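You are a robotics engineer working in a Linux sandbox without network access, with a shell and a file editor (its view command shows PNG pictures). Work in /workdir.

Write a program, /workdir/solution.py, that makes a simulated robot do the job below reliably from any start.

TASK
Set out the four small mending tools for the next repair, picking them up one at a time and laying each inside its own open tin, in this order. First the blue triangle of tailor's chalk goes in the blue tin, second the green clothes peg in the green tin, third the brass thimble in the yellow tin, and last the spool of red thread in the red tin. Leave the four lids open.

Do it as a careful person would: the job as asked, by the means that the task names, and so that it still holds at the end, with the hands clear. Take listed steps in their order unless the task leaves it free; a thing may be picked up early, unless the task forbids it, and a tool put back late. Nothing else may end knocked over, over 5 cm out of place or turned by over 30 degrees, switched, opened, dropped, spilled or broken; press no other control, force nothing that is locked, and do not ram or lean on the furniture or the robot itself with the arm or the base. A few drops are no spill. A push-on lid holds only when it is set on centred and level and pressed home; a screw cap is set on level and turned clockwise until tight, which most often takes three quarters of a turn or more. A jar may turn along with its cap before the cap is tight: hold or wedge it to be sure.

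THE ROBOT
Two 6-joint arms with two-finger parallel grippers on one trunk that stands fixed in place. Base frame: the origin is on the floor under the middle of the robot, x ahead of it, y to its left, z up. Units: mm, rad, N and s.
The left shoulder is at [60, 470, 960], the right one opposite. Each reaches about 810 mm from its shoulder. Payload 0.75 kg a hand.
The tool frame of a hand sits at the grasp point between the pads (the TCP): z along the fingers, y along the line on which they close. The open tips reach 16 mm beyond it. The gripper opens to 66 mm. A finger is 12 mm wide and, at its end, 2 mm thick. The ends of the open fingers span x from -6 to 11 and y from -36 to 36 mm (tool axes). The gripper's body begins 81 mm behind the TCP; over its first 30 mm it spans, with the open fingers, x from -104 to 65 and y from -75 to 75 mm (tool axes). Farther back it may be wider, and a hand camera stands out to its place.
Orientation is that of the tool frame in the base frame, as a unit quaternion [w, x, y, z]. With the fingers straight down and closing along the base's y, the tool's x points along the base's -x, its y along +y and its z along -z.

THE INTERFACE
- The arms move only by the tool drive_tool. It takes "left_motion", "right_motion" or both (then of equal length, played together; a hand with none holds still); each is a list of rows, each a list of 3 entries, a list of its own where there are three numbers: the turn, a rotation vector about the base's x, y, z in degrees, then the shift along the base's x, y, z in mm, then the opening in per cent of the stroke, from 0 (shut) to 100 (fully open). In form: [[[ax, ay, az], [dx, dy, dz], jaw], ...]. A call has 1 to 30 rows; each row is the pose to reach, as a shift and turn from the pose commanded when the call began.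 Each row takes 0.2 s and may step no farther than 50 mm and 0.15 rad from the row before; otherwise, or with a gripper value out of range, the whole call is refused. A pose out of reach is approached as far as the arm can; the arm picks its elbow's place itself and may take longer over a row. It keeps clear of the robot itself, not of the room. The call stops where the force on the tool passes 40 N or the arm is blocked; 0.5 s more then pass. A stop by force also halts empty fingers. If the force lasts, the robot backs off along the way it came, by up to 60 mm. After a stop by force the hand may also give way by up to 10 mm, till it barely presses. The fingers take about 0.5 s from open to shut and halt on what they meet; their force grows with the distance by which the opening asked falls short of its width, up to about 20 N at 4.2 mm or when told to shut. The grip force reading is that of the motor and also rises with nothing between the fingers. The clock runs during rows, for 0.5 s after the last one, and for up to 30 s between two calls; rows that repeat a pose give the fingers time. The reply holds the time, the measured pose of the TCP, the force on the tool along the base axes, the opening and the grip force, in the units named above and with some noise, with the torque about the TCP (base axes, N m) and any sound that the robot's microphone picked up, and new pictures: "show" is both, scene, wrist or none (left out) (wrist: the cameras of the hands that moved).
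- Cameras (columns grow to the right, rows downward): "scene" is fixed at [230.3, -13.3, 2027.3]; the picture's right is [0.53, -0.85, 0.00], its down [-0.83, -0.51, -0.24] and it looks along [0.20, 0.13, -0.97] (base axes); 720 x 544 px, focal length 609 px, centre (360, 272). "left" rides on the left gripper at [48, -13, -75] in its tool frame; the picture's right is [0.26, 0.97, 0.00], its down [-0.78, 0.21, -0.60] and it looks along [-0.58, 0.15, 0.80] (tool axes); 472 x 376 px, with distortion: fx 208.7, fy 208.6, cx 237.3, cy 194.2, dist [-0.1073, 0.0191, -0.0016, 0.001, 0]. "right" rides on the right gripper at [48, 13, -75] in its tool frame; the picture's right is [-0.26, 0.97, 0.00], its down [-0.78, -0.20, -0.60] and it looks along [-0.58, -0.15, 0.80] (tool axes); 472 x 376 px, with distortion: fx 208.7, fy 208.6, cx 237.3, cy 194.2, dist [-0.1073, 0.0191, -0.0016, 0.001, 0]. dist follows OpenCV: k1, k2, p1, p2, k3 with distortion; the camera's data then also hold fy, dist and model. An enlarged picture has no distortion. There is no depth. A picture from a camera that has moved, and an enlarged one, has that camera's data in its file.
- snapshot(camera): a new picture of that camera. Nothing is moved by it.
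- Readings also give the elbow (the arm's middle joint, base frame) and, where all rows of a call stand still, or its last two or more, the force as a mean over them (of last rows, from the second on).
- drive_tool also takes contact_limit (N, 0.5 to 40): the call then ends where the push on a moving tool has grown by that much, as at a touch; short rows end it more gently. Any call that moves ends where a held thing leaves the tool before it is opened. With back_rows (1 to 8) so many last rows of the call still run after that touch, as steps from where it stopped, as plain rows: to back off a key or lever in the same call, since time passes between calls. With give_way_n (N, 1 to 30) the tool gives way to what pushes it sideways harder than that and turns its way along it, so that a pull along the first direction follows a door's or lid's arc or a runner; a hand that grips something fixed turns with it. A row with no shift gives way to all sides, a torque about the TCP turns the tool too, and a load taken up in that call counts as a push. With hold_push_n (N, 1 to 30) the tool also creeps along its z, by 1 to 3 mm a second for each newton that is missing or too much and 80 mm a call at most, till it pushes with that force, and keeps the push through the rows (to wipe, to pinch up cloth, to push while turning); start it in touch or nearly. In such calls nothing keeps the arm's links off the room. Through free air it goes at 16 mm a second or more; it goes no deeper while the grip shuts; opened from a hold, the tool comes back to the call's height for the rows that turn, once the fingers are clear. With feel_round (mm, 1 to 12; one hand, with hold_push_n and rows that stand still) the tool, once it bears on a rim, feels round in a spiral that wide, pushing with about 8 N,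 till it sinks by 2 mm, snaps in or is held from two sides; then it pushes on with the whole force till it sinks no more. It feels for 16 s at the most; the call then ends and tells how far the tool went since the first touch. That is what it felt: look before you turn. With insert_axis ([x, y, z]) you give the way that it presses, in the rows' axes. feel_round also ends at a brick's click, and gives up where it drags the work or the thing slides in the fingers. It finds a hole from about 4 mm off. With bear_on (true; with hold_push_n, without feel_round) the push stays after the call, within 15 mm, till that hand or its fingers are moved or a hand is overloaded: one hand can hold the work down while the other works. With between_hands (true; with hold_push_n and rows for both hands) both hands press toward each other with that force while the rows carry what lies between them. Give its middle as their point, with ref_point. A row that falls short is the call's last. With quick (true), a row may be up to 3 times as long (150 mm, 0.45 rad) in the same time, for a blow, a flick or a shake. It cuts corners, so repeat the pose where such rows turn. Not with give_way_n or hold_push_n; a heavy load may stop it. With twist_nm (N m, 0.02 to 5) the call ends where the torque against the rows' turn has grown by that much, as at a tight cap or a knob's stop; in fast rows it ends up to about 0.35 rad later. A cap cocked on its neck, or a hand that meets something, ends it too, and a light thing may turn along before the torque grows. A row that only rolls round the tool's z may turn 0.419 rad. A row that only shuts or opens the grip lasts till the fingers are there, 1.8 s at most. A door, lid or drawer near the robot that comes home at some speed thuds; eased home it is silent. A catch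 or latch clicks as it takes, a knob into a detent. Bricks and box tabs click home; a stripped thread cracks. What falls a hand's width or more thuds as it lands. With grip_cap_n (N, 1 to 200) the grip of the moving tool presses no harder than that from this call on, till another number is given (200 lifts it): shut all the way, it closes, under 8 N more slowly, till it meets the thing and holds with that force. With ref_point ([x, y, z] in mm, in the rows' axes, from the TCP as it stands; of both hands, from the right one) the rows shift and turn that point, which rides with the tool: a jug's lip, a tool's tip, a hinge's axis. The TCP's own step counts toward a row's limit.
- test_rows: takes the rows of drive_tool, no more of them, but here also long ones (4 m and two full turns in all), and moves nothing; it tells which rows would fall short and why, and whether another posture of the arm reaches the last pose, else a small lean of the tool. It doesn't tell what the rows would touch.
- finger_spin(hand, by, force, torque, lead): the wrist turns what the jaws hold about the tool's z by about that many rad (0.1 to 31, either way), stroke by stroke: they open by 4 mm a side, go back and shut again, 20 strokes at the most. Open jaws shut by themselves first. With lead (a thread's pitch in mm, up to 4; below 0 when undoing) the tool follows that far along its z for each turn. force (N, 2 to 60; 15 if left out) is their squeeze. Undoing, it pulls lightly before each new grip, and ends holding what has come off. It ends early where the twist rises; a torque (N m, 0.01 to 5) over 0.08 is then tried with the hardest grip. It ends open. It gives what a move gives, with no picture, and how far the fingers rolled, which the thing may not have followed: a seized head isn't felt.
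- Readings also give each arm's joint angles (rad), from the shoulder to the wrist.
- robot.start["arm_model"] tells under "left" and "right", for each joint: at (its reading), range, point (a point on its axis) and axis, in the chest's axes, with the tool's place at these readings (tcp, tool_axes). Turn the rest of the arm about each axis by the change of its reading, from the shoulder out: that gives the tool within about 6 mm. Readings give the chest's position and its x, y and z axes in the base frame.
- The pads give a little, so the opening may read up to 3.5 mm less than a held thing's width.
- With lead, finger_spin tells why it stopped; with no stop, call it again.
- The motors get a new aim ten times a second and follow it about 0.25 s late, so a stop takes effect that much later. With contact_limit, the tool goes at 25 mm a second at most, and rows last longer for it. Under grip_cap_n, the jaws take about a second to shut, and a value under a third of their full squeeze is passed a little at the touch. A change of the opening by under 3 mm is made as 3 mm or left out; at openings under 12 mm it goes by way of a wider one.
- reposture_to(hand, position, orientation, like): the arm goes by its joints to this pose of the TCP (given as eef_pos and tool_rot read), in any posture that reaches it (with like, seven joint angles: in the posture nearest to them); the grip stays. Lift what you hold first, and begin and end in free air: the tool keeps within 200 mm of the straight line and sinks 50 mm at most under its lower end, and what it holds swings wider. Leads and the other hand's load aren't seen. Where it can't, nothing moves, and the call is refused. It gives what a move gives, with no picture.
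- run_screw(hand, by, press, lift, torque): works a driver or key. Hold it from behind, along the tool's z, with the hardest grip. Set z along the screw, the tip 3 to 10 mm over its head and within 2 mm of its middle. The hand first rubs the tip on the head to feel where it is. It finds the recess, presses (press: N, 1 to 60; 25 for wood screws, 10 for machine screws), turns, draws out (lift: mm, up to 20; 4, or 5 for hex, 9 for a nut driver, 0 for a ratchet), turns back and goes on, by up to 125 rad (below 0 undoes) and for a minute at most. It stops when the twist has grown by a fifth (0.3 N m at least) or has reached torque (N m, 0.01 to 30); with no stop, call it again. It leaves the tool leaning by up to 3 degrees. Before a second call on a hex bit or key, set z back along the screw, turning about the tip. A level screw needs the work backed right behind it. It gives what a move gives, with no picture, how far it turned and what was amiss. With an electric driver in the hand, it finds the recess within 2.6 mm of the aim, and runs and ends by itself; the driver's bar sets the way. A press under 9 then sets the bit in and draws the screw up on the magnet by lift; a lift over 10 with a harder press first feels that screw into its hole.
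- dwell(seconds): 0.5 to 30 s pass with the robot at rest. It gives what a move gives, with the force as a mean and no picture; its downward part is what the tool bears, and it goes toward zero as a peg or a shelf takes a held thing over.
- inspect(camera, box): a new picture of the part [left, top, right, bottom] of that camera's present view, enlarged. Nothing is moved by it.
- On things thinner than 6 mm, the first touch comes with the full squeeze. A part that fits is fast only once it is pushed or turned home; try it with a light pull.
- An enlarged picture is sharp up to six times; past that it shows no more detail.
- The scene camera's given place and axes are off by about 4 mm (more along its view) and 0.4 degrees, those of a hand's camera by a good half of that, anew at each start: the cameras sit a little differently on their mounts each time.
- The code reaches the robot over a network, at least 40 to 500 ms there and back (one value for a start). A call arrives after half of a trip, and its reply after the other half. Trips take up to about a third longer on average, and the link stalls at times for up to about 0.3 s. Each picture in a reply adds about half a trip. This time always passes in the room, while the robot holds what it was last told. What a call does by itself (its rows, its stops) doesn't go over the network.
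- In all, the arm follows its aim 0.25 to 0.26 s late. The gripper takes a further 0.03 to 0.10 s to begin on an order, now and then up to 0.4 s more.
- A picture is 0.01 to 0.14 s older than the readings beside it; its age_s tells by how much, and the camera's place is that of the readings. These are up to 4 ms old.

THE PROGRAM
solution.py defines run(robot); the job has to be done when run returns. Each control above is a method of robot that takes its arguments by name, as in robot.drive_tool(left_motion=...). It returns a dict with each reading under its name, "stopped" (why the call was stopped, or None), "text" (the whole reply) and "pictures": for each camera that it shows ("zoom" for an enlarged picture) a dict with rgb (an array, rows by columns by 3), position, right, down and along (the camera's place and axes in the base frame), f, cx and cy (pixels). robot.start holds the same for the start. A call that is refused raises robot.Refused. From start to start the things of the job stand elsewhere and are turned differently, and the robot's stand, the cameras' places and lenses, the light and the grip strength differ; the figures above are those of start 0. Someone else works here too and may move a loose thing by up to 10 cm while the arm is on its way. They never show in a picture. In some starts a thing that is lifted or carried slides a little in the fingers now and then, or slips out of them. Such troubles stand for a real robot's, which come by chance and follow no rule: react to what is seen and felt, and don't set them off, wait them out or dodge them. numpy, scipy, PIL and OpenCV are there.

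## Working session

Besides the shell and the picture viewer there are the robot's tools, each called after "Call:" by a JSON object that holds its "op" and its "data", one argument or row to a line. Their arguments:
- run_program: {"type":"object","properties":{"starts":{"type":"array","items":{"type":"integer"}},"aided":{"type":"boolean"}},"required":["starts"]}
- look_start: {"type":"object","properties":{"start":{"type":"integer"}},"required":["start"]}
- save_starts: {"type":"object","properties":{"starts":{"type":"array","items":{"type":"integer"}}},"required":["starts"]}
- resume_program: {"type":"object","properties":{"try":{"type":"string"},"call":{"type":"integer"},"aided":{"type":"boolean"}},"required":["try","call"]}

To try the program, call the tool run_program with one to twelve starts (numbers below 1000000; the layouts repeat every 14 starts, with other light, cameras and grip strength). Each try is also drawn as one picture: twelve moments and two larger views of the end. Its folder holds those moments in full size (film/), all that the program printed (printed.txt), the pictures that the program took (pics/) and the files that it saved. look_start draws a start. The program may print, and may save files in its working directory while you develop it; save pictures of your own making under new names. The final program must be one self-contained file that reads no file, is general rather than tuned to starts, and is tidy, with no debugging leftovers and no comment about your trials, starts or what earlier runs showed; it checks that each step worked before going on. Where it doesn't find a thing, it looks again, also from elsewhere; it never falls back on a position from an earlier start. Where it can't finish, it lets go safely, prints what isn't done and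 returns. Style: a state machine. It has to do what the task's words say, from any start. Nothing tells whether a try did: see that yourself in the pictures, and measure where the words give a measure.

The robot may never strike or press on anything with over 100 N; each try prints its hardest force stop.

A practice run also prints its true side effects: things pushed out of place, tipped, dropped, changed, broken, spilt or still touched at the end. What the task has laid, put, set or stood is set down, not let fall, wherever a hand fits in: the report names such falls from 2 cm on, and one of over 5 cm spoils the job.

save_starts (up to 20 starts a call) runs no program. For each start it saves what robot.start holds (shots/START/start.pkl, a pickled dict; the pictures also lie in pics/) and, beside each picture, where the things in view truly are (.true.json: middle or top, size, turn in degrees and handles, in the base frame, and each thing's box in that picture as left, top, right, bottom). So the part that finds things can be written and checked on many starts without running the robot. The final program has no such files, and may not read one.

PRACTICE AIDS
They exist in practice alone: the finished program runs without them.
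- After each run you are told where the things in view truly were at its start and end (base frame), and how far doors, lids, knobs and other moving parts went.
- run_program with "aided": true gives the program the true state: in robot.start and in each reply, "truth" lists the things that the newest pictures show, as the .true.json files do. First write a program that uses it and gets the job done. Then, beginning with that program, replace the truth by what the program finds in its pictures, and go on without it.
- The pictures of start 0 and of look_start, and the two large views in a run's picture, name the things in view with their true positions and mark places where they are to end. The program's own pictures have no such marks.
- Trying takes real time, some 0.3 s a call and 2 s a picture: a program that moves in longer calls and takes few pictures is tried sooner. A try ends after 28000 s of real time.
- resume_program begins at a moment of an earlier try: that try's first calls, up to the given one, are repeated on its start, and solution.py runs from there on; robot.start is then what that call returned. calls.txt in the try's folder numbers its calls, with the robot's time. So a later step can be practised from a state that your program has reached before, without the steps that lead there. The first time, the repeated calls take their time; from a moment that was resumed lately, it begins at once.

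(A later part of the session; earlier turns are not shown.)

```bash
cd /workdir && ls && wc -l src/*.py && cat build.sh
```

```text
build.sh
dbg.py
draw.py
drop.py
ed.py
evm.py
exphead.py
fing.py
fitmodel.py
hs.sh
hv.py
lag3.py
lagfit.py
lagfit2.py
lib.py
low.py
ov.py
pics
rect.py
res.py
runs
shots
solution.py
src
start0
summ.py
t_in.py
t_plan.py
t_tin.py
t_tool.py
tr.sh
util.py
v
  244 src/p1_shapes.py
  263 src/p2_vision.py
  165 src/p3_tools.py
  299 src/p4_plan.py
  221 src/p5_arm.py
  377 src/p6_job.py
 1569 total
#!/bin/bash
cd /workdir; python3 - "$@" <<'P'
import glob,sys
s="\n\n\n".join(open(f).read().strip("\n") for f in sorted(glob.glob('src/p[0-9]*.py')))+"\n"
open('lib.py','w').write(s)
for extra in sys.argv[1:]: s+="\n\n"+open(extra).read()
open('solution.py','w').write(s)
P
```

```bash
cd /workdir && cat src/p6_job.py
```

```text
# --------------------------------------------------------------- the bench

GOOD_TIN = 0.55
GOOD_MATCH = 0.55


class Bench:
    """What is known of the counter's level, the tins and the tools."""

    def __init__(self, robot):
        self.robot = robot
        self.level = None
        self.tins = {}
        self.sightings = {}
        self.view = None

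    def survey(self):
        """Takes a new picture with the scene camera and finds the tins in it."""
        self.view = View(self.robot.snapshot(camera="scene")["pictures"]["scene"])
        refits = [refit_tin(self.view, tin, self.others(tin)) for tin in self.tins.values()]
        self.tins = {tin.colour: tin for tin, quality in refits if quality > GOOD_TIN}
        self.find_tins(self.view)

    def others(self, tin):
        return [other for other in self.tins.values() if other is not tin]

    def find_tins(self, view):
        """Searches a view for the tins that are missing."""
        missing = [tool.tin for tool in TOOLS if tool.tin not in self.tins]
        if self.level is None:
            fits = [find_tin(view, colour, self.robot.start["chest position"][2], 40) for colour in missing]
            levels = [tin.pose[2, 3] for tin, quality in fits if quality > GOOD_TIN]
            if not levels:
                return
            self.level = float(np.median(levels))
        for colour in missing:
            tin, quality = find_tin(view, colour, self.level)
            if quality > GOOD_TIN:
                self.tins[colour] = tin

    def zoom(self, place, radius):
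        """An enlarged view of the scene camera round a place."""
        size = np.array(self.view.clear.shape[::-1])
        half = radius * self.view.scale(place) * size / size[1]
        middle = np.clip(self.view.project(place), half, size - half)
        box = np.round(np.r_[middle - half, middle + half]).astype(int).tolist()
        return View(self.robot.inspect(camera="scene", box=box)["pictures"]["zoom"])

    def spot(self, view, tool):
        """What may be the tool on the free counter before and beside the tins, the likeliest first."""
        if tool.tin not in self.tins:
            return []
        view.hide(tin_bodies(self.tins.values()), 2)
        tin = self.tins[tool.tin]
        before = carry(tin.pose, [(-100, 0, 0)])[0]
        found = spot_tool(view, evidence_of(view, tool, before), tool, self.level, before, 600)
        return [seen for seen in found
                if seen.match > 0.4 and carry(inverse(tin.pose), [seen.position])[0, 0] < TIN_HALF[0]]

    def locate(self, tool):
        """The tool on the counter, confirmed in an enlarged view, or None."""
        for rough in self.spot(self.view, tool)[:3]:
            view = self.zoom(rough.position, 80)
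            view.hide(tin_bodies(self.tins.values()), 4)
            middle = view.project(rough.position + (0, 0, rough.shape.height / 2))
            seen = fit_tool(view, evidence_of(view, tool, rough.position), tool, middle, self.level)
            if seen.match > GOOD_MATCH:
                return seen
        return None

    def shows_stowed(self, tool):
        """Whether the scene camera shows the tool in its tin."""
        tin = self.tins.get(tool.tin)
        return tin is not None and lies_in(self.zoom(tin.pose[:3, 3], 90), tin)

    def room(self, but=None, opened=None):
        things = [seen for tool, seen in self.sightings.items() if tool is not but]
        level = self.robot.start["chest position"][2] if self.level is None else self.level
        return Room(level, list(self.tins.values()), things, opened)


# ----------------------------------------------------------------- the job

ATTEMPTS = 10           # setbacks with one tool before it is given up
DOORSTEP = 100.0        # before its tin, a carried tool is looked at


class State(Enum):
    SURVEY = auto()
    SEARCH = auto()
    PLAN = auto()
    APPROACH = auto()
    GRIP = auto()
    LIFT = auto()
    CARRY = auto()
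    ALIGN = auto()
    SET_DOWN = auto()
    RELEASE = auto()
    CHECK = auto()
    RECOVER = auto()
    PUT_BACK = auto()
    REVIEW = auto()
    END = auto()


class Job:
    """The state machine. Each state's method gives the next state or raises a Setback."""

    def __init__(self, robot):
        self.arms = [Arm(robot, side) for side in ("left", "right")]
        self.bench = Bench(robot)
        self.waiting = list(TOOLS)
        self.setbacks = 0
        self.deliveries = 0
        self.seen = self.chosen = self.hold = self.source = self.way = None

    @property
    def tool(self):
        return self.waiting[0]

    @property
    def tin(self):
        return self.bench.tins[self.tool.tin]

    @property
    def load(self):
        return None if self.hold is None else self.hold.points

    def run(self):
        state = State.SURVEY
        while state is not State.END:
            try:
                state = getattr(self, state.name.lower())()
            except Setback as setback:
                print(f"{state.name}: {setback}")
                self.setbacks += 1
                state = State.RECOVER if self.setbacks < ATTEMPTS + 5 else State.END

    # Steps that the states share

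    def next_tool(self):
        self.waiting.pop(0)
        self.setbacks = 0
        return State.SURVEY if self.waiting else State.REVIEW

    def overhead(self, arm, low):
        """A stance on the high way between a hand's rest and a low stance."""
        share = np.array([0.3, 0.3, 0.7, 0.5, 0.5, 0.5])
        low = arm.limb.unwound(low)
        return eased(arm.limb, self.bench.room(), low + share * (arm.rest - low), STROKE)

    def park(self, arm):
        """Brings a hand that is above the rims to its rest, out of the scene camera's view."""
        if not arm.resting:
            arm.travel(self.bench.room(), [self.overhead(arm, arm.stance), arm.rest])

    def go_and_see(self, arm, seen):
        """Brings a hand to where its camera shows a tool together with the tins."""
        facing = self.tin.pose[:3, 0]
        lookout = np.r_[seen.position - 45 * facing + (0, 0, 115), np.arctan2(facing[1], facing[0]), 0, 0]
        lookout = eased(arm.limb, self.bench.room(), lookout, STROKE)
        arm.jaw = STROKE
        arm.travel(self.bench.room(), [self.overhead(arm, lookout), lookout] if arm.resting else [lookout])

    def look_for_tool(self, arm, near, like=None):
        """The hand camera's view, the evidence in it, and the tool if it shows it near a place."""
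        tins = list(self.bench.tins.values())
        view = arm.look()
        arm.learn_from_tins(view, tins)
        view.hide(tin_bodies(tins), 4)
        evidence = evidence_of(view, self.tool, near)
        found = spot_tool(view, evidence, self.tool, near[2], near, 50, like)
        return view, evidence, found[0] if found and found[0].match > GOOD_MATCH else None

    def sight_tool(self):
        """Checks that the tool lies as it did, and gives it as seen from the corrected hand."""
        known = self.seen
        view, evidence, seen = self.look_for_tool(self.arm, known.position, known)
        if seen is None or abs(wrap(seen.yaw - known.yaw)) > 12 * DEG:
            raise Setback("the tool does not lie as it did")
        pixel = view.project(seen.position + (0, 0, known.shape.height / 2))
        if not self.arm.learn_from_tool(view, seen, known):
            raise Setback("the tool has been moved")
        return fit_tool(view, evidence, self.tool, pixel, known.position[2], known)

    def sight_tin(self):
        """Checks that the tool is still held and its tin is in place; tells whether the tool has slid."""
        self.check_hold()
        view = self.arm.look(empty=False)
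        slid = self.hold.follow(view, self.arm.pose)
        view.hide([carry(self.arm.pose, self.load)], 8)
        if self.tin.colour not in self.arm.learn_from_tins(view, list(self.bench.tins.values())):
            raise Setback("the tin is not where it was")
        return slid

    def check_hold(self):
        if self.arm.opening < self.seen.shape.width / 2:
            raise Setback("the tool has slipped out")

    def way_up(self, stance):
        shape = self.seen.shape
        return climb(self.arm.limb, self.bench.room(self.tool), stance, self.chosen.opening, self.load,
                     shape.height + 10 - shape.grip_height)

    def way_out(self):
        """Stances that lead up from wherever the hand is, be it in a tin."""
        arm = self.arm
        within = next((tin for tin in self.bench.tins.values() if tin.holds(arm.stance[:3])), None)
        room = self.bench.room(self.waiting[0] if self.waiting else None, within)
        return climb(arm.limb, room, arm.stance, arm.opening, self.load, 8)[1:]

    def plan_set_down(self):
        limb, room, shape = self.arm.limb, self.bench.room(self.tool, self.tin), self.seen.shape
        numbers, _ = optimise(lambda numbers: set_down_cost(limb, room, shape, self.hold.pose, numbers),
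                              self.chosen.set_down, set_down_start(limb, self.tin)[1] / 2)
        self.way = climb(limb, room, set_down_stance(self.tin, shape, self.hold.pose, numbers),
                         shape.span + RELEASE_GAP, self.load)

    # The states

    def survey(self):
        for arm in self.arms:
            self.park(arm)
        self.bench.survey()
        self.bench.sightings = {tool: found[0] for tool in self.waiting
                                if (found := self.bench.spot(self.bench.view, tool))}
        self.seen = self.bench.locate(self.tool)
        if self.seen is not None:
            return State.PLAN
        return self.next_tool() if self.bench.shows_stowed(self.tool) else State.SEARCH

    def search(self):
        """Looks along the counter with the hand cameras for what the scene camera does not show."""
        for arm in self.arms:
            self.arm, arm.jaw = arm, STROKE
            for inward in (0, 220, 440):
                post = arm.rest + (0, -inward * arm.limb.outward, -50, 0, 0, 0)
                arm.travel(self.bench.room(), [eased(arm.limb, self.bench.room(), post, STROKE)])
                view = arm.look()
                arm.learn_from_tins(view, list(self.bench.tins.values()))
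                self.bench.find_tins(view)
                for rough in self.bench.spot(view, self.tool)[:1]:
                    self.go_and_see(arm, rough)
                    self.seen = self.look_for_tool(arm, rough.position)[2]
                    if self.seen is not None:
                        return State.PLAN
            self.park(arm)
        self.setbacks += ATTEMPTS // 2
        raise Setback(f"the {self.tool.name} or its tin was not found")

    def plan(self):
        rooms = self.bench.room(self.tool), self.bench.room(self.tool, self.tin)
        arm, self.chosen = min(((arm, plan_grasp(arm.limb, self.seen, *rooms)) for arm in self.arms),
                               key=lambda choice: choice[1].cost)
        if arm is not self.arm:
            self.park(self.arm)
        self.arm = arm
        return State.APPROACH

    def approach(self):
        arm, plan = self.arm, self.chosen
        self.go_and_see(arm, self.seen)
        way = self.way_up(plan.stance(self.sight_tool()))
        arm.jaw = plan.opening
        arm.travel(self.bench.room(self.tool), [raised(way[-1], 12)], tolerance=12)
        arm.descend(self.way_up(plan.stance(self.sight_tool()))[:0:-1], 12)
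        return State.GRIP

    def grip(self):
        arm, plan, shape = self.arm, self.chosen, self.seen.shape
        seen = self.sight_tool()
        for _ in range(3):
            stance = plan.stance(seen)
            arm.centre(stance, 2.5)
            if shape.grip_height:
                arm.descend([stance], 8)
            else:
                arm.touch_down(stance)
                arm.learn_from_touch(seen.position[2])
            seen = self.sight_tool()
            ideal = inverse(hand_pose(plan.stance(seen))) @ seen.pose
            miss = (inverse(arm.pose) @ seen.pose - ideal)[:3, 3]
            if abs(miss[0]) < 2 and abs(miss[1]) < 4:
                break
        arm.set_jaws(0)
        if not -6 < arm.opening - shape.width < 4:
            arm.set_jaws(plan.opening)
            raise Setback("the jaws did not close on the tool as planned")
        self.hold = Hold(arm.look(empty=False), arm.pose, shape, pose_of(miss * (1, 0, 1)) @ ideal)
        self.source, self.deliveries = arm.stance, 0
        return State.LIFT

    def lift(self):
        self.arm.rise(self.way_up(self.arm.stance)[1:])
        self.check_hold()
        return State.CARRY

    def carry(self):
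        arm, room = self.arm, self.bench.room(self.tool)
        self.deliveries += 1
        self.plan_set_down()
        doorstep = raised(self.way[-1], 10) - np.r_[DOORSTEP * self.tin.pose[:3, 0], 0, 0, 0]
        arm.travel(room, [eased(arm.limb, room, doorstep, arm.opening, self.load)], self.load, 10)
        self.sight_tin()
        return State.ALIGN

    def align(self):
        """Brings the tool to just above the rim, anew if it slides in the fingers on the way."""
        arm = self.arm
        for _ in range(4):
            self.plan_set_down()
            top, threshold = self.way[-1], (self.way[-1] + self.way[-2]) / 2
            arm.travel(self.bench.room(self.tool), [raised(top, 10)], self.load, 8)
            if self.sight_tin():
                continue
            arm.centre(top, 3)
            arm.descend([top, threshold], 12)
            if not self.sight_tin():
                arm.centre(threshold, 2)
                return State.SET_DOWN
        raise Setback("the tool keeps sliding in the fingers")

    def set_down(self):
        arm, way = self.arm, self.way
        arm.descend(way[-2:0:-1], 10)
        arm.touch_down(way[0])
        self.check_hold()
        return State.RELEASE

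    def release(self):
        self.arm.set_jaws(self.seen.shape.span + RELEASE_GAP)
        self.hold = None
        self.arm.rise(self.way_out())
        return State.CHECK

    def check(self):
        view = self.arm.look()
        self.arm.learn_from_tins(view, list(self.bench.tins.values()))
        return self.next_tool() if lies_in(view, self.tin) else State.SURVEY

    def recover(self):
        """Brings the hand above the rims, with the tool if it still has it."""
        arm = self.arm
        arm.drive([arm.stance])
        if self.hold is not None and arm.opening < self.seen.shape.width / 2:
            self.hold = None
        if not arm.resting:
            arm.rise(self.way_out())
        if self.hold is not None:
            return State.CARRY if self.deliveries < 2 else State.PUT_BACK
        if not self.waiting:
            return State.REVIEW
        return State.SURVEY if self.setbacks < ATTEMPTS else self.next_tool()

    def put_back(self):
        """Sets the tool down where it was taken from, to begin anew."""
        arm, way = self.arm, self.way_up(self.source)
        arm.travel(self.bench.room(self.tool), [raised(way[-1], 10)], self.load, 8)
        if arm.sink(way[:0:-1], 12):
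            arm.sink([way[0], raised(way[0], -16)], 3)
        arm.set_jaws(self.chosen.opening)
        self.hold = None
        return State.RECOVER

    def review(self):
        for arm in self.arms:
            self.park(arm)
        self.bench.survey()
        for tool in TOOLS:
            if not self.bench.shows_stowed(tool):
                print(f"Not done: the {tool.name} is not seen in the open {tool.tin} tin.")
        return State.END


def run(robot):
    Job(robot).run()
```

```bash
cd /workdir && cat src/p1_shapes.py src/p3_tools.py
```

```text
"""Lays four mending tools into their four open tins, one after the other.

The scene camera finds the tins and the tools. The hand cameras guide the last
centimetres, since the arms are not quite where they are read. Heights are
settled by touch. Units are mm and rad; poses are 4 x 4 matrices.
"""
from dataclasses import dataclass
from enum import Enum, auto
from functools import lru_cache

import cv2
import numpy as np
from scipy.ndimage import map_coordinates
from scipy.optimize import minimize
from scipy.spatial.transform import Rotation

DEG = np.pi / 180


# ---------------------------------------------------------------- geometry

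def pose_of(position=(0, 0, 0), turn=(0, 0, 0)):
    """The pose, or poses, with this position and rotation vector."""
    turn = Rotation.from_rotvec(np.reshape(turn, (-1, 3))).as_matrix().reshape(np.shape(turn)[:-1] + (3, 3))
    position = np.asarray(position, float)
    pose = np.zeros(np.broadcast_shapes(position.shape[:-1], turn.shape[:-2]) + (4, 4))
    pose[..., :3, :3] = turn
    pose[..., :3, 3] = position
    pose[..., 3, 3] = 1
    return pose


def carry(pose, points):
    """Points given in the frame of a pose (or of many), in the outer frame."""
    return np.asarray(points, float) @ np.swapaxes(pose[..., :3, :3], -1, -2) + pose[..., None, :3, 3]


def inverse(pose):
    return np.linalg.inv(pose)


def turn_between(start, end):
    return Rotation.from_matrix(end[:3, :3] @ start[:3, :3].T).as_rotvec()


def wrap(angle):
    return (angle + np.pi) % (2 * np.pi) - np.pi


def unit(vectors):
    return vectors / np.maximum(np.linalg.norm(vectors, axis=-1, keepdims=True), 1e-9)


def ring(radius, z, count=16):
    angle = np.arange(count) * 2 * np.pi / count
    return np.c_[radius * np.cos(angle), radius * np.sin(angle), np.full(count, z)]


def prism(outline, low, high):
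    return np.array([(x, y, z) for x, y in outline for z in (low, high)], float)


def along(start, end, count):
    """Points spread evenly over a line, short of its ends."""
    share = (np.arange(count)[:, None] + 0.5) / count
    return np.asarray(start) * (1 - share) + np.asarray(end) * share


# -------------------------------------------------------------------- tins
# A tin's frame lies on the counter under its middle, with x toward the hinge.

TIN_HALF = np.array([45.0, 65.0])
TIN_CORNER = 12.0
TIN_WALL = 2.5
TIN_FOOT = 5.0
TIN_FLOOR = 4.0
TIN_HEIGHT = 60.0
# The open lid's frame lies at the foot of its inner face, with z up the lid.
LID = pose_of((49.0, 0, 61.0), (0, 15 * DEG, 0))
LID_HALF_WIDTH = 66.0
LID_LENGTH = 92.0
LID_THICKNESS = 3.0
CLASP_LENGTH = 10.0


def tin_outline():
    """Points round the outside of a tin's wall, and its outward normals there."""
    points, normals = [], []
    straight = TIN_HALF - TIN_CORNER
    corners = [straight * signs for signs in ((1, 1), (-1, 1), (-1, -1), (1, -1))]
    for k, corner in enumerate(corners):
        for angle in (k + np.array([0.25, 0.5, 0.75])) * np.pi / 2:
            normals.append((np.cos(angle), np.sin(angle)))
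            points.append(corner)
        following = corners[(k + 1) % 4]
        for point in along(corner, following, int(np.linalg.norm(following - corner) / 6)):
            normals.append((-np.sin(k * np.pi / 2), np.cos(k * np.pi / 2)))
            points.append(point)
    normals = np.pad(normals, ((0, 0), (0, 1)))
    return np.pad(points, ((0, 0), (0, 1))) + TIN_CORNER * normals, normals


def lid_outline():
    """Points round a lid's inner face, with the edge's direction and the outward one."""
    corners = np.array([(0, -1, 0), (0, 1, 0), (0, 1, 1), (0, -1, 1)]) * (0, LID_HALF_WIDTH, LID_LENGTH)
    points, tangents = [], []
    for start, end in zip(corners, np.roll(corners, -1, axis=0)):
        count = int(np.linalg.norm(end - start) / 8)
        points.append(along(start, end, count))
        tangents.append(np.tile(unit(end - start), (count, 1)))
    tangents = np.vstack(tangents)
    normals = np.cross(tangents, (1, 0, 0))
    return carry(LID, np.vstack(points)), tangents @ LID[:3, :3].T, normals @ LID[:3, :3].T


WALL_POINTS, WALL_NORMALS = tin_outline()
LID_POINTS, LID_TANGENTS, LID_NORMALS = lid_outline()
TIN_BODY = prism(WALL_POINTS[:, :2], 0, TIN_HEIGHT)
TIN_LID = carry(LID, prism([(x, y) for x in (0, LID_THICKNESS) for y in (-LID_HALF_WIDTH, LID_HALF_WIDTH)],
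                           0, LID_LENGTH))


def beyond_wall(points):
    """How far points in a tin's frame lie outside its wall, seen from above."""
    x = np.abs(points[..., 0]) - (TIN_HALF[0] - TIN_CORNER)
    y = np.abs(points[..., 1]) - (TIN_HALF[1] - TIN_CORNER)
    return outside(x, y) - TIN_CORNER


def outside(first, second):
    """The signed distance from a corner, given those from its two faces."""
    return np.hypot(np.maximum(first, 0), np.maximum(second, 0)) + np.minimum(np.maximum(first, second), 0)


@dataclass(eq=False)
class Tin:
    colour: str
    pose: np.ndarray

    def holds(self, point):
        return beyond_wall(carry(inverse(self.pose), [point]))[0] < 0


# ------------------------------------------------------------------- tools

@dataclass(frozen=True, eq=False)
class Shape:
    """One way in which a tool can rest, with its frame on the ground under it."""
    points: np.ndarray      # corners of its convex hull
    headings: tuple         # directions across which the jaws may close; none if it is round
    period: float           # the turn after which it looks the same; 0 if it is round
    width: float            # between the jaws
    span: float             # what the open jaws have to pass
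    grip_height: float      # of the fingertips; 0 where they go down to the ground
    grip_range: tuple       # where along its x the jaws may take it
    steady_tilt: float      # the tilt from which it settles back when let go

    @property
    def height(self):
        return self.points[:, 2].max()


def on_its_side(points, tilt=0.0):
    """The hull of a round tool that lies along x."""
    lying = carry(pose_of(turn=(0, np.pi / 2 + tilt, 0)), points)
    return lying - ((lying[:, 0].min() + lying[:, 0].max()) / 2, 0, lying[:, 2].min())


@dataclass(frozen=True, eq=False)
class Tool:
    name: str
    look: str
    tin: str
    shapes: tuple


THIMBLE = np.vstack([ring(9.5, 0), ring(9.5, 2), ring(7.2, 16), ring(4, 21)])
SPOOL = np.vstack([ring(14, 0), ring(14, 45)])
ACROSS = (np.pi / 2, -np.pi / 2)
TOOLS = (
    Tool("tailor's chalk", "blue", "blue", (
        Shape(prism([(0, 26), (22.5, -13), (-22.5, -13)], 0, 7),
              tuple(np.pi / 2 + np.arange(6) * np.pi / 3), 2 * np.pi / 3, 39, 39, 0, (0, 0), 15 * DEG),)),
    Tool("clothes peg", "green", "green", (
        Shape(prism([(-36, 8.7), (-36, -8.7), (36, -5.3), (36, 5.3)], 0, 10),
              ACROSS, 2 * np.pi, 13, 17, 0, (2, 12), 15 * DEG),)),
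    Tool("thimble", "brass", "yellow", (
        Shape(THIMBLE, (), 0, 18, 19, 0, (0, 0), 15 * DEG),
        Shape(on_its_side(THIMBLE, 9 * DEG), ACROSS, 2 * np.pi, 17, 19, 0, (-2, -2), 30 * DEG))),
    Tool("thread spool", "spool", "red", (
        Shape(SPOOL, (), 0, 24, 28, 20, (0, 0), 6 * DEG),
        Shape(on_its_side(SPOOL), ACROSS, np.pi, 24, 28, 0, (0, 0), 20 * DEG))),
)


@dataclass
class Sighting:
    """A tool as it was last seen."""
    tool: Tool
    shape: Shape
    pose: np.ndarray
    match: float = 0.0

    @property
    def position(self):
        return self.pose[:3, 3]

    @property
    def yaw(self):
        return np.arctan2(self.pose[1, 0], self.pose[0, 0])


# -------------------------------------------------------------------- hand
# All in the tool frame. The grip point lies between the fingertips.

STROKE = 66.0
GRIP_POINT = np.array([3.0, 0.0, 16.5])
# Cuts through a finger: z, least and greatest x, inner and outer y beyond half the opening.
FINGER_CUTS = np.array([
    (16.5, -1.5, 8.5, 0.3, 3.0), (0, -7.5, 12, 2, 10), (-20, -15, 16.5, 4, 19), (-35, -22, 20, 5.5, 25),
    (-42, -24, 27, 6, 27), (-50, -27, 29, 7, 28), (-58, -23, 24, 8, 28), (-72, -20, 21, 8, 28)])


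def finger_points(opening, levels=FINGER_CUTS[:, 0]):
    """The corners of both fingers at these levels, as 2 x n x 3."""
    cuts = FINGER_CUTS[::-1]
    back, front, inner, outer = (np.interp(levels, cuts[:, 0], cuts[:, k]) for k in range(1, 5))
    finger = np.vstack([np.c_[x, y + opening / 2, levels] for x in (back, front) for y in (inner, outer)])
    return np.array([finger, finger * (1, -1, 1)])


def finger_bodies(opening):
    """Both fingers as a list of convex pieces."""
    levels = FINGER_CUTS[:, 0]
    return [piece for pair in zip(levels, levels[1:]) for piece in finger_points(opening, np.array(pair))]


def finger_edges(opening):
    """Points on the fingers' outline as the hand camera sees it, and its direction there."""
    lines = (((15.1, 16, -15), (8.3, 3.8, 16.5), 10), ((8.3, 0.3, 16.5), (-1.4, 0.3, 16.5), 4),
             ((-1.4, 0.3, 16.5), (-15.9, 4.35, -25), 10))
    points = np.vstack([along(*line) for line in lines]) + (0, opening / 2, 0)
    tangents = np.vstack([np.tile(unit(np.subtract(end, start)), (count, 1)) for start, end, count in lines])
    return np.vstack([points, points * (1, -1, 1)]), np.vstack([tangents, tangents * (1, -1, 1)])
def evidence_of(view, tool, place):
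    """For each pixel, from -1 to 1, how much it looks like the tool near a place rather than the counter."""
    rgb = cv2.GaussianBlur(view.rgb, (0, 0), 0.7)
    red, green, blue = cv2.split(rgb)
    bright = rgb.max(axis=2)
    counter = np.percentile(bright[view.clear > 0], 40) if view.clear.any() else 50
    chroma, saturation = {"blue": (blue - np.maximum(red, green), 0.2),
                          "green": (green - np.maximum(red, blue), 0.13),
                          "brass": (np.minimum(red, 1.3 * green) - blue, 0.3),
                          "spool": (red - np.maximum(green, blue), 0.25)}[tool.look]
    # The tins tint the counter round them, so the colour also has to stand out from its surroundings.
    size = 2 * int(min(23 * view.scale(place), 80)) + 1
    standing_out = cv2.morphologyEx(np.maximum(chroma, 0), cv2.MORPH_TOPHAT, np.ones((size, size), np.uint8))
    likeness = np.minimum(chroma / (bright + 25), 0.85 * standing_out / (counter + 25)) / saturation
    if tool.look == "spool":
        white_or_pink = red - 2 * (bright - red) - 2 * np.maximum(green - blue, 0)
        likeness = np.maximum(likeness, white_or_pink / min(60 + 1.1 * counter, 190))
    return np.clip(3 * (likeness - 1), -1, 1)


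class Silhouettes:
    """Scores the outlines of convex bodies against the evidence round a place in a picture."""

    def __init__(self, view, evidence, place, radius=75):
        self.view = view
        scale = view.scale(place)
        self.step = max(1, int(scale / 1.5))
        self.scale = scale / self.step
        middle, size = view.project(place), np.array(evidence.shape[::-1])
        self.corner = np.clip(middle - radius * scale, 0, size - 2).astype(int)
        end = np.clip(middle + radius * scale, self.corner + 2, size).astype(int)
        window = np.s_[self.corner[1]:end[1]:self.step, self.corner[0]:end[0]:self.step]
        self.known = np.ascontiguousarray(view.clear[window])
        gap = 2 * int(round(5 * self.scale)) + 1
        evidence = np.where(self.known, evidence[window], -1).astype(np.float32)
        evidence = cv2.morphologyEx(evidence, cv2.MORPH_CLOSE,
                                    cv2.getStructuringElement(cv2.MORPH_ELLIPSE, (gap, gap)))
        self.evidence = evidence * self.known
        self.sums = np.pad(np.pad(self.evidence, 1).cumsum(axis=1), ((0, 0), (0, 1)), mode="edge")

    def outline(self, points):
        pixels = (self.view.project(points) - self.corner) / self.step
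        return cv2.convexHull(pixels.astype(np.float32))[:, 0]

    def score(self, points):
        """The evidence inside the outline in square mm, summed along the outline."""
        outline = self.outline(points)
        outline = np.vstack([outline, outline[:1]])
        length = np.r_[0, np.linalg.norm(np.diff(outline, axis=0), axis=1).cumsum()]
        stations = np.linspace(0, length[-1], 161)
        x, y = (np.interp(stations, length, outline[:, k]) for k in (0, 1))
        sums = map_coordinates(self.sums, [(y[1:] + y[:-1]) / 2 + 1, (x[1:] + x[:-1]) / 2 + 0.5],
                               order=1, mode="nearest")
        return sums @ np.diff(y) / self.scale ** 2

    def match(self, points):
        """How well outline and evidence overlap, from 0 to 1; 0 if the body is mostly hidden."""
        outline = self.outline(points)
        inside = np.zeros_like(self.known)
        cv2.fillConvexPoly(inside, np.round(outline * 16).astype(np.int32), 1, shift=4)
        found = (self.evidence > 0) & (grown(inside, 6 * self.scale) > 0)
        inside = (inside & self.known) > 0
        if inside.sum() < 0.3 * max(cv2.contourArea(outline), 1):
            return 0.0
        return (found & inside).sum() / (found | inside).sum()

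    def best(self, body_at, start, steps, stiffness):
        """The numbers near start for which body_at gives the best outline, and its score."""
        start = np.asarray(start, float)
        fit = minimize(lambda numbers: np.dot(stiffness, (numbers - start) ** 2) - self.score(body_at(numbers)),
                       start, method="Nelder-Mead",
                       options=dict(initial_simplex=np.vstack([start, start + np.diag(steps)]),
                                    xatol=0.1, fatol=0.5))
        return fit.x, -fit.fun


def fit_tool(view, evidence, tool, pixel, level, like=None):
    """The resting tool that best explains the blob at this pixel; if given, one like an earlier sighting."""
    silhouettes = Silhouettes(view, evidence, view.on_level(pixel, level + 10))
    fits = []
    for shape in [like.shape] if like else tool.shapes:
        def resting(numbers):
            return pose_of((numbers[0], numbers[1], level), (0, 0, numbers[2] * 2 * DEG))

        def body_at(numbers):
            return carry(resting(numbers), shape.points)

        place = view.on_level(pixel, level + shape.height / 2)
        yaws = [like.yaw] if like else np.arange(0, shape.period + 1e-6, 15 * DEG)
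        starts = sorted(((*place[:2], yaw / 2 / DEG) for yaw in yaws),
                        key=lambda numbers: -silhouettes.score(body_at(numbers)))
        for start in starts[:4]:
            numbers, score = silhouettes.best(body_at, start, (4, 4, 4), (0, 0, 1 if like else 0))
            if not shape.period:
                numbers[2] = 0
                score *= 1.1 if score > 0 else 1
            fits.append((score, shape, resting(numbers)))
    _, shape, pose = max(fits, key=lambda fit: fit[0])
    return Sighting(tool, shape, pose, silhouettes.match(carry(pose, shape.points)))


def spot_tool(view, evidence, tool, level, near, within, like=None):
    """What looks like the tool within a distance of a place, the likeliest first."""
    scale = view.scale((near[0], near[1], level))
    gap = 2 * int(round(2.5 * scale)) + 1
    mask = cv2.morphologyEx(((evidence > 0) & (view.clear > 0)).astype(np.uint8), cv2.MORPH_CLOSE,
                            np.ones((gap, gap), np.uint8))
    candidates = []
    for pixels in blobs(mask, 8):
        place = view.on_level(pixels.mean(axis=0), level + 10)
        area = cv2.contourArea(view.outline(tool.shapes[0].points + place - (0, 0, 10)))
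        distance = np.linalg.norm(place[:2] - near[:2])
        if distance < within and 0.2 * area < len(pixels) < 3 * area:
            candidates.append((distance, pixels.mean(axis=0)))
    candidates.sort(key=lambda candidate: candidate[0])
    sightings = [fit_tool(view, evidence, tool, pixel, level, like) for _, pixel in candidates[:6]]
    return sorted(sightings, key=lambda seen: np.linalg.norm(seen.position[:2] - near[:2]) / 1500 - seen.match)


class Hold:
    """How a tool sits in the hand, followed by the edges that it showed when it was gripped."""

    PADS = GRIP_POINT - (0, 0, 4)
    SLIDES = np.mgrid[-16:17, -3:13:1.5, -30:31:5].reshape(3, -1).T     # along x and z, and degrees about y

    def __init__(self, view, hand, shape, pose):
        self.shape = shape
        self.pose = self.gripped = pose
        pixels, normals = view.edges(view.cover([carry(hand, self.points)], 3), 1.0, 0.025)
        every = 1 + len(pixels) // 200
        self.edges = carry(inverse(hand), view.on_level(pixels[::every], (hand @ pose)[2, 3] + shape.height))
        self.normals = normals[::every]

    @property
    def points(self):
        return carry(self.pose, self.shape.points)

    def follow(self, view, hand):
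        """Notes how the tool has slid or swung between the pads; tells whether that is news."""
        if len(self.edges) < 20:
            return False
        x, z, pitch = self.SLIDES.T
        slides = (pose_of(self.PADS + np.c_[x, 0 * x, z], np.outer(pitch * DEG, (0, 1, 0))) @ pose_of(-self.PADS))
        slides = np.concatenate([[self.pose @ inverse(self.gripped)], slides])
        pixels = view.project(carry(hand @ slides, self.edges))
        across = sum(sample(slope, pixels) * normal for slope, normal in zip(view.slopes(1.2), self.normals.T))
        scores = np.tanh(np.abs(across) / 0.04).mean(axis=1)
        scores[1:] -= 0.06 + 0.006 * np.sqrt(x ** 2 + z ** 2 + (pitch / 2) ** 2)
        _t('   hold', len(self.edges), 'now %.2f' % scores[0], 'best other %.2f' % scores[1:].max(), self.SLIDES[scores[1:].argmax()])
        NOTES.append((_n(), 'edges', view.pose.copy(), [carry(hand @ slides[scores.argmax()], self.edges)]))
        self.pose = slides[scores.argmax()] @ self.gripped
        return scores.argmax() > 0


def lies_in(view, tin):
    """Whether a tin's floor, which is plain by itself, shows the edges of something on it."""
    floor, mouth = (view.cover([carry(tin.pose, WALL_POINTS - inset * WALL_NORMALS + (0, 0, height))])
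                    for inset, height in ((TIN_WALL + 8, TIN_FLOOR), (TIN_WALL + 4, TIN_HEIGHT)))
    scale = view.scale(tin.pose[:3, 3])
    pixels, _ = view.edges(floor & mouth, max(1.4 * scale, 1), 0.05 / scale)
    return len(pixels) / scale > 25


def tin_bodies(tins):
    return [carry(tin.pose, body) for tin in tins for body in (TIN_BODY, TIN_LID)]
```

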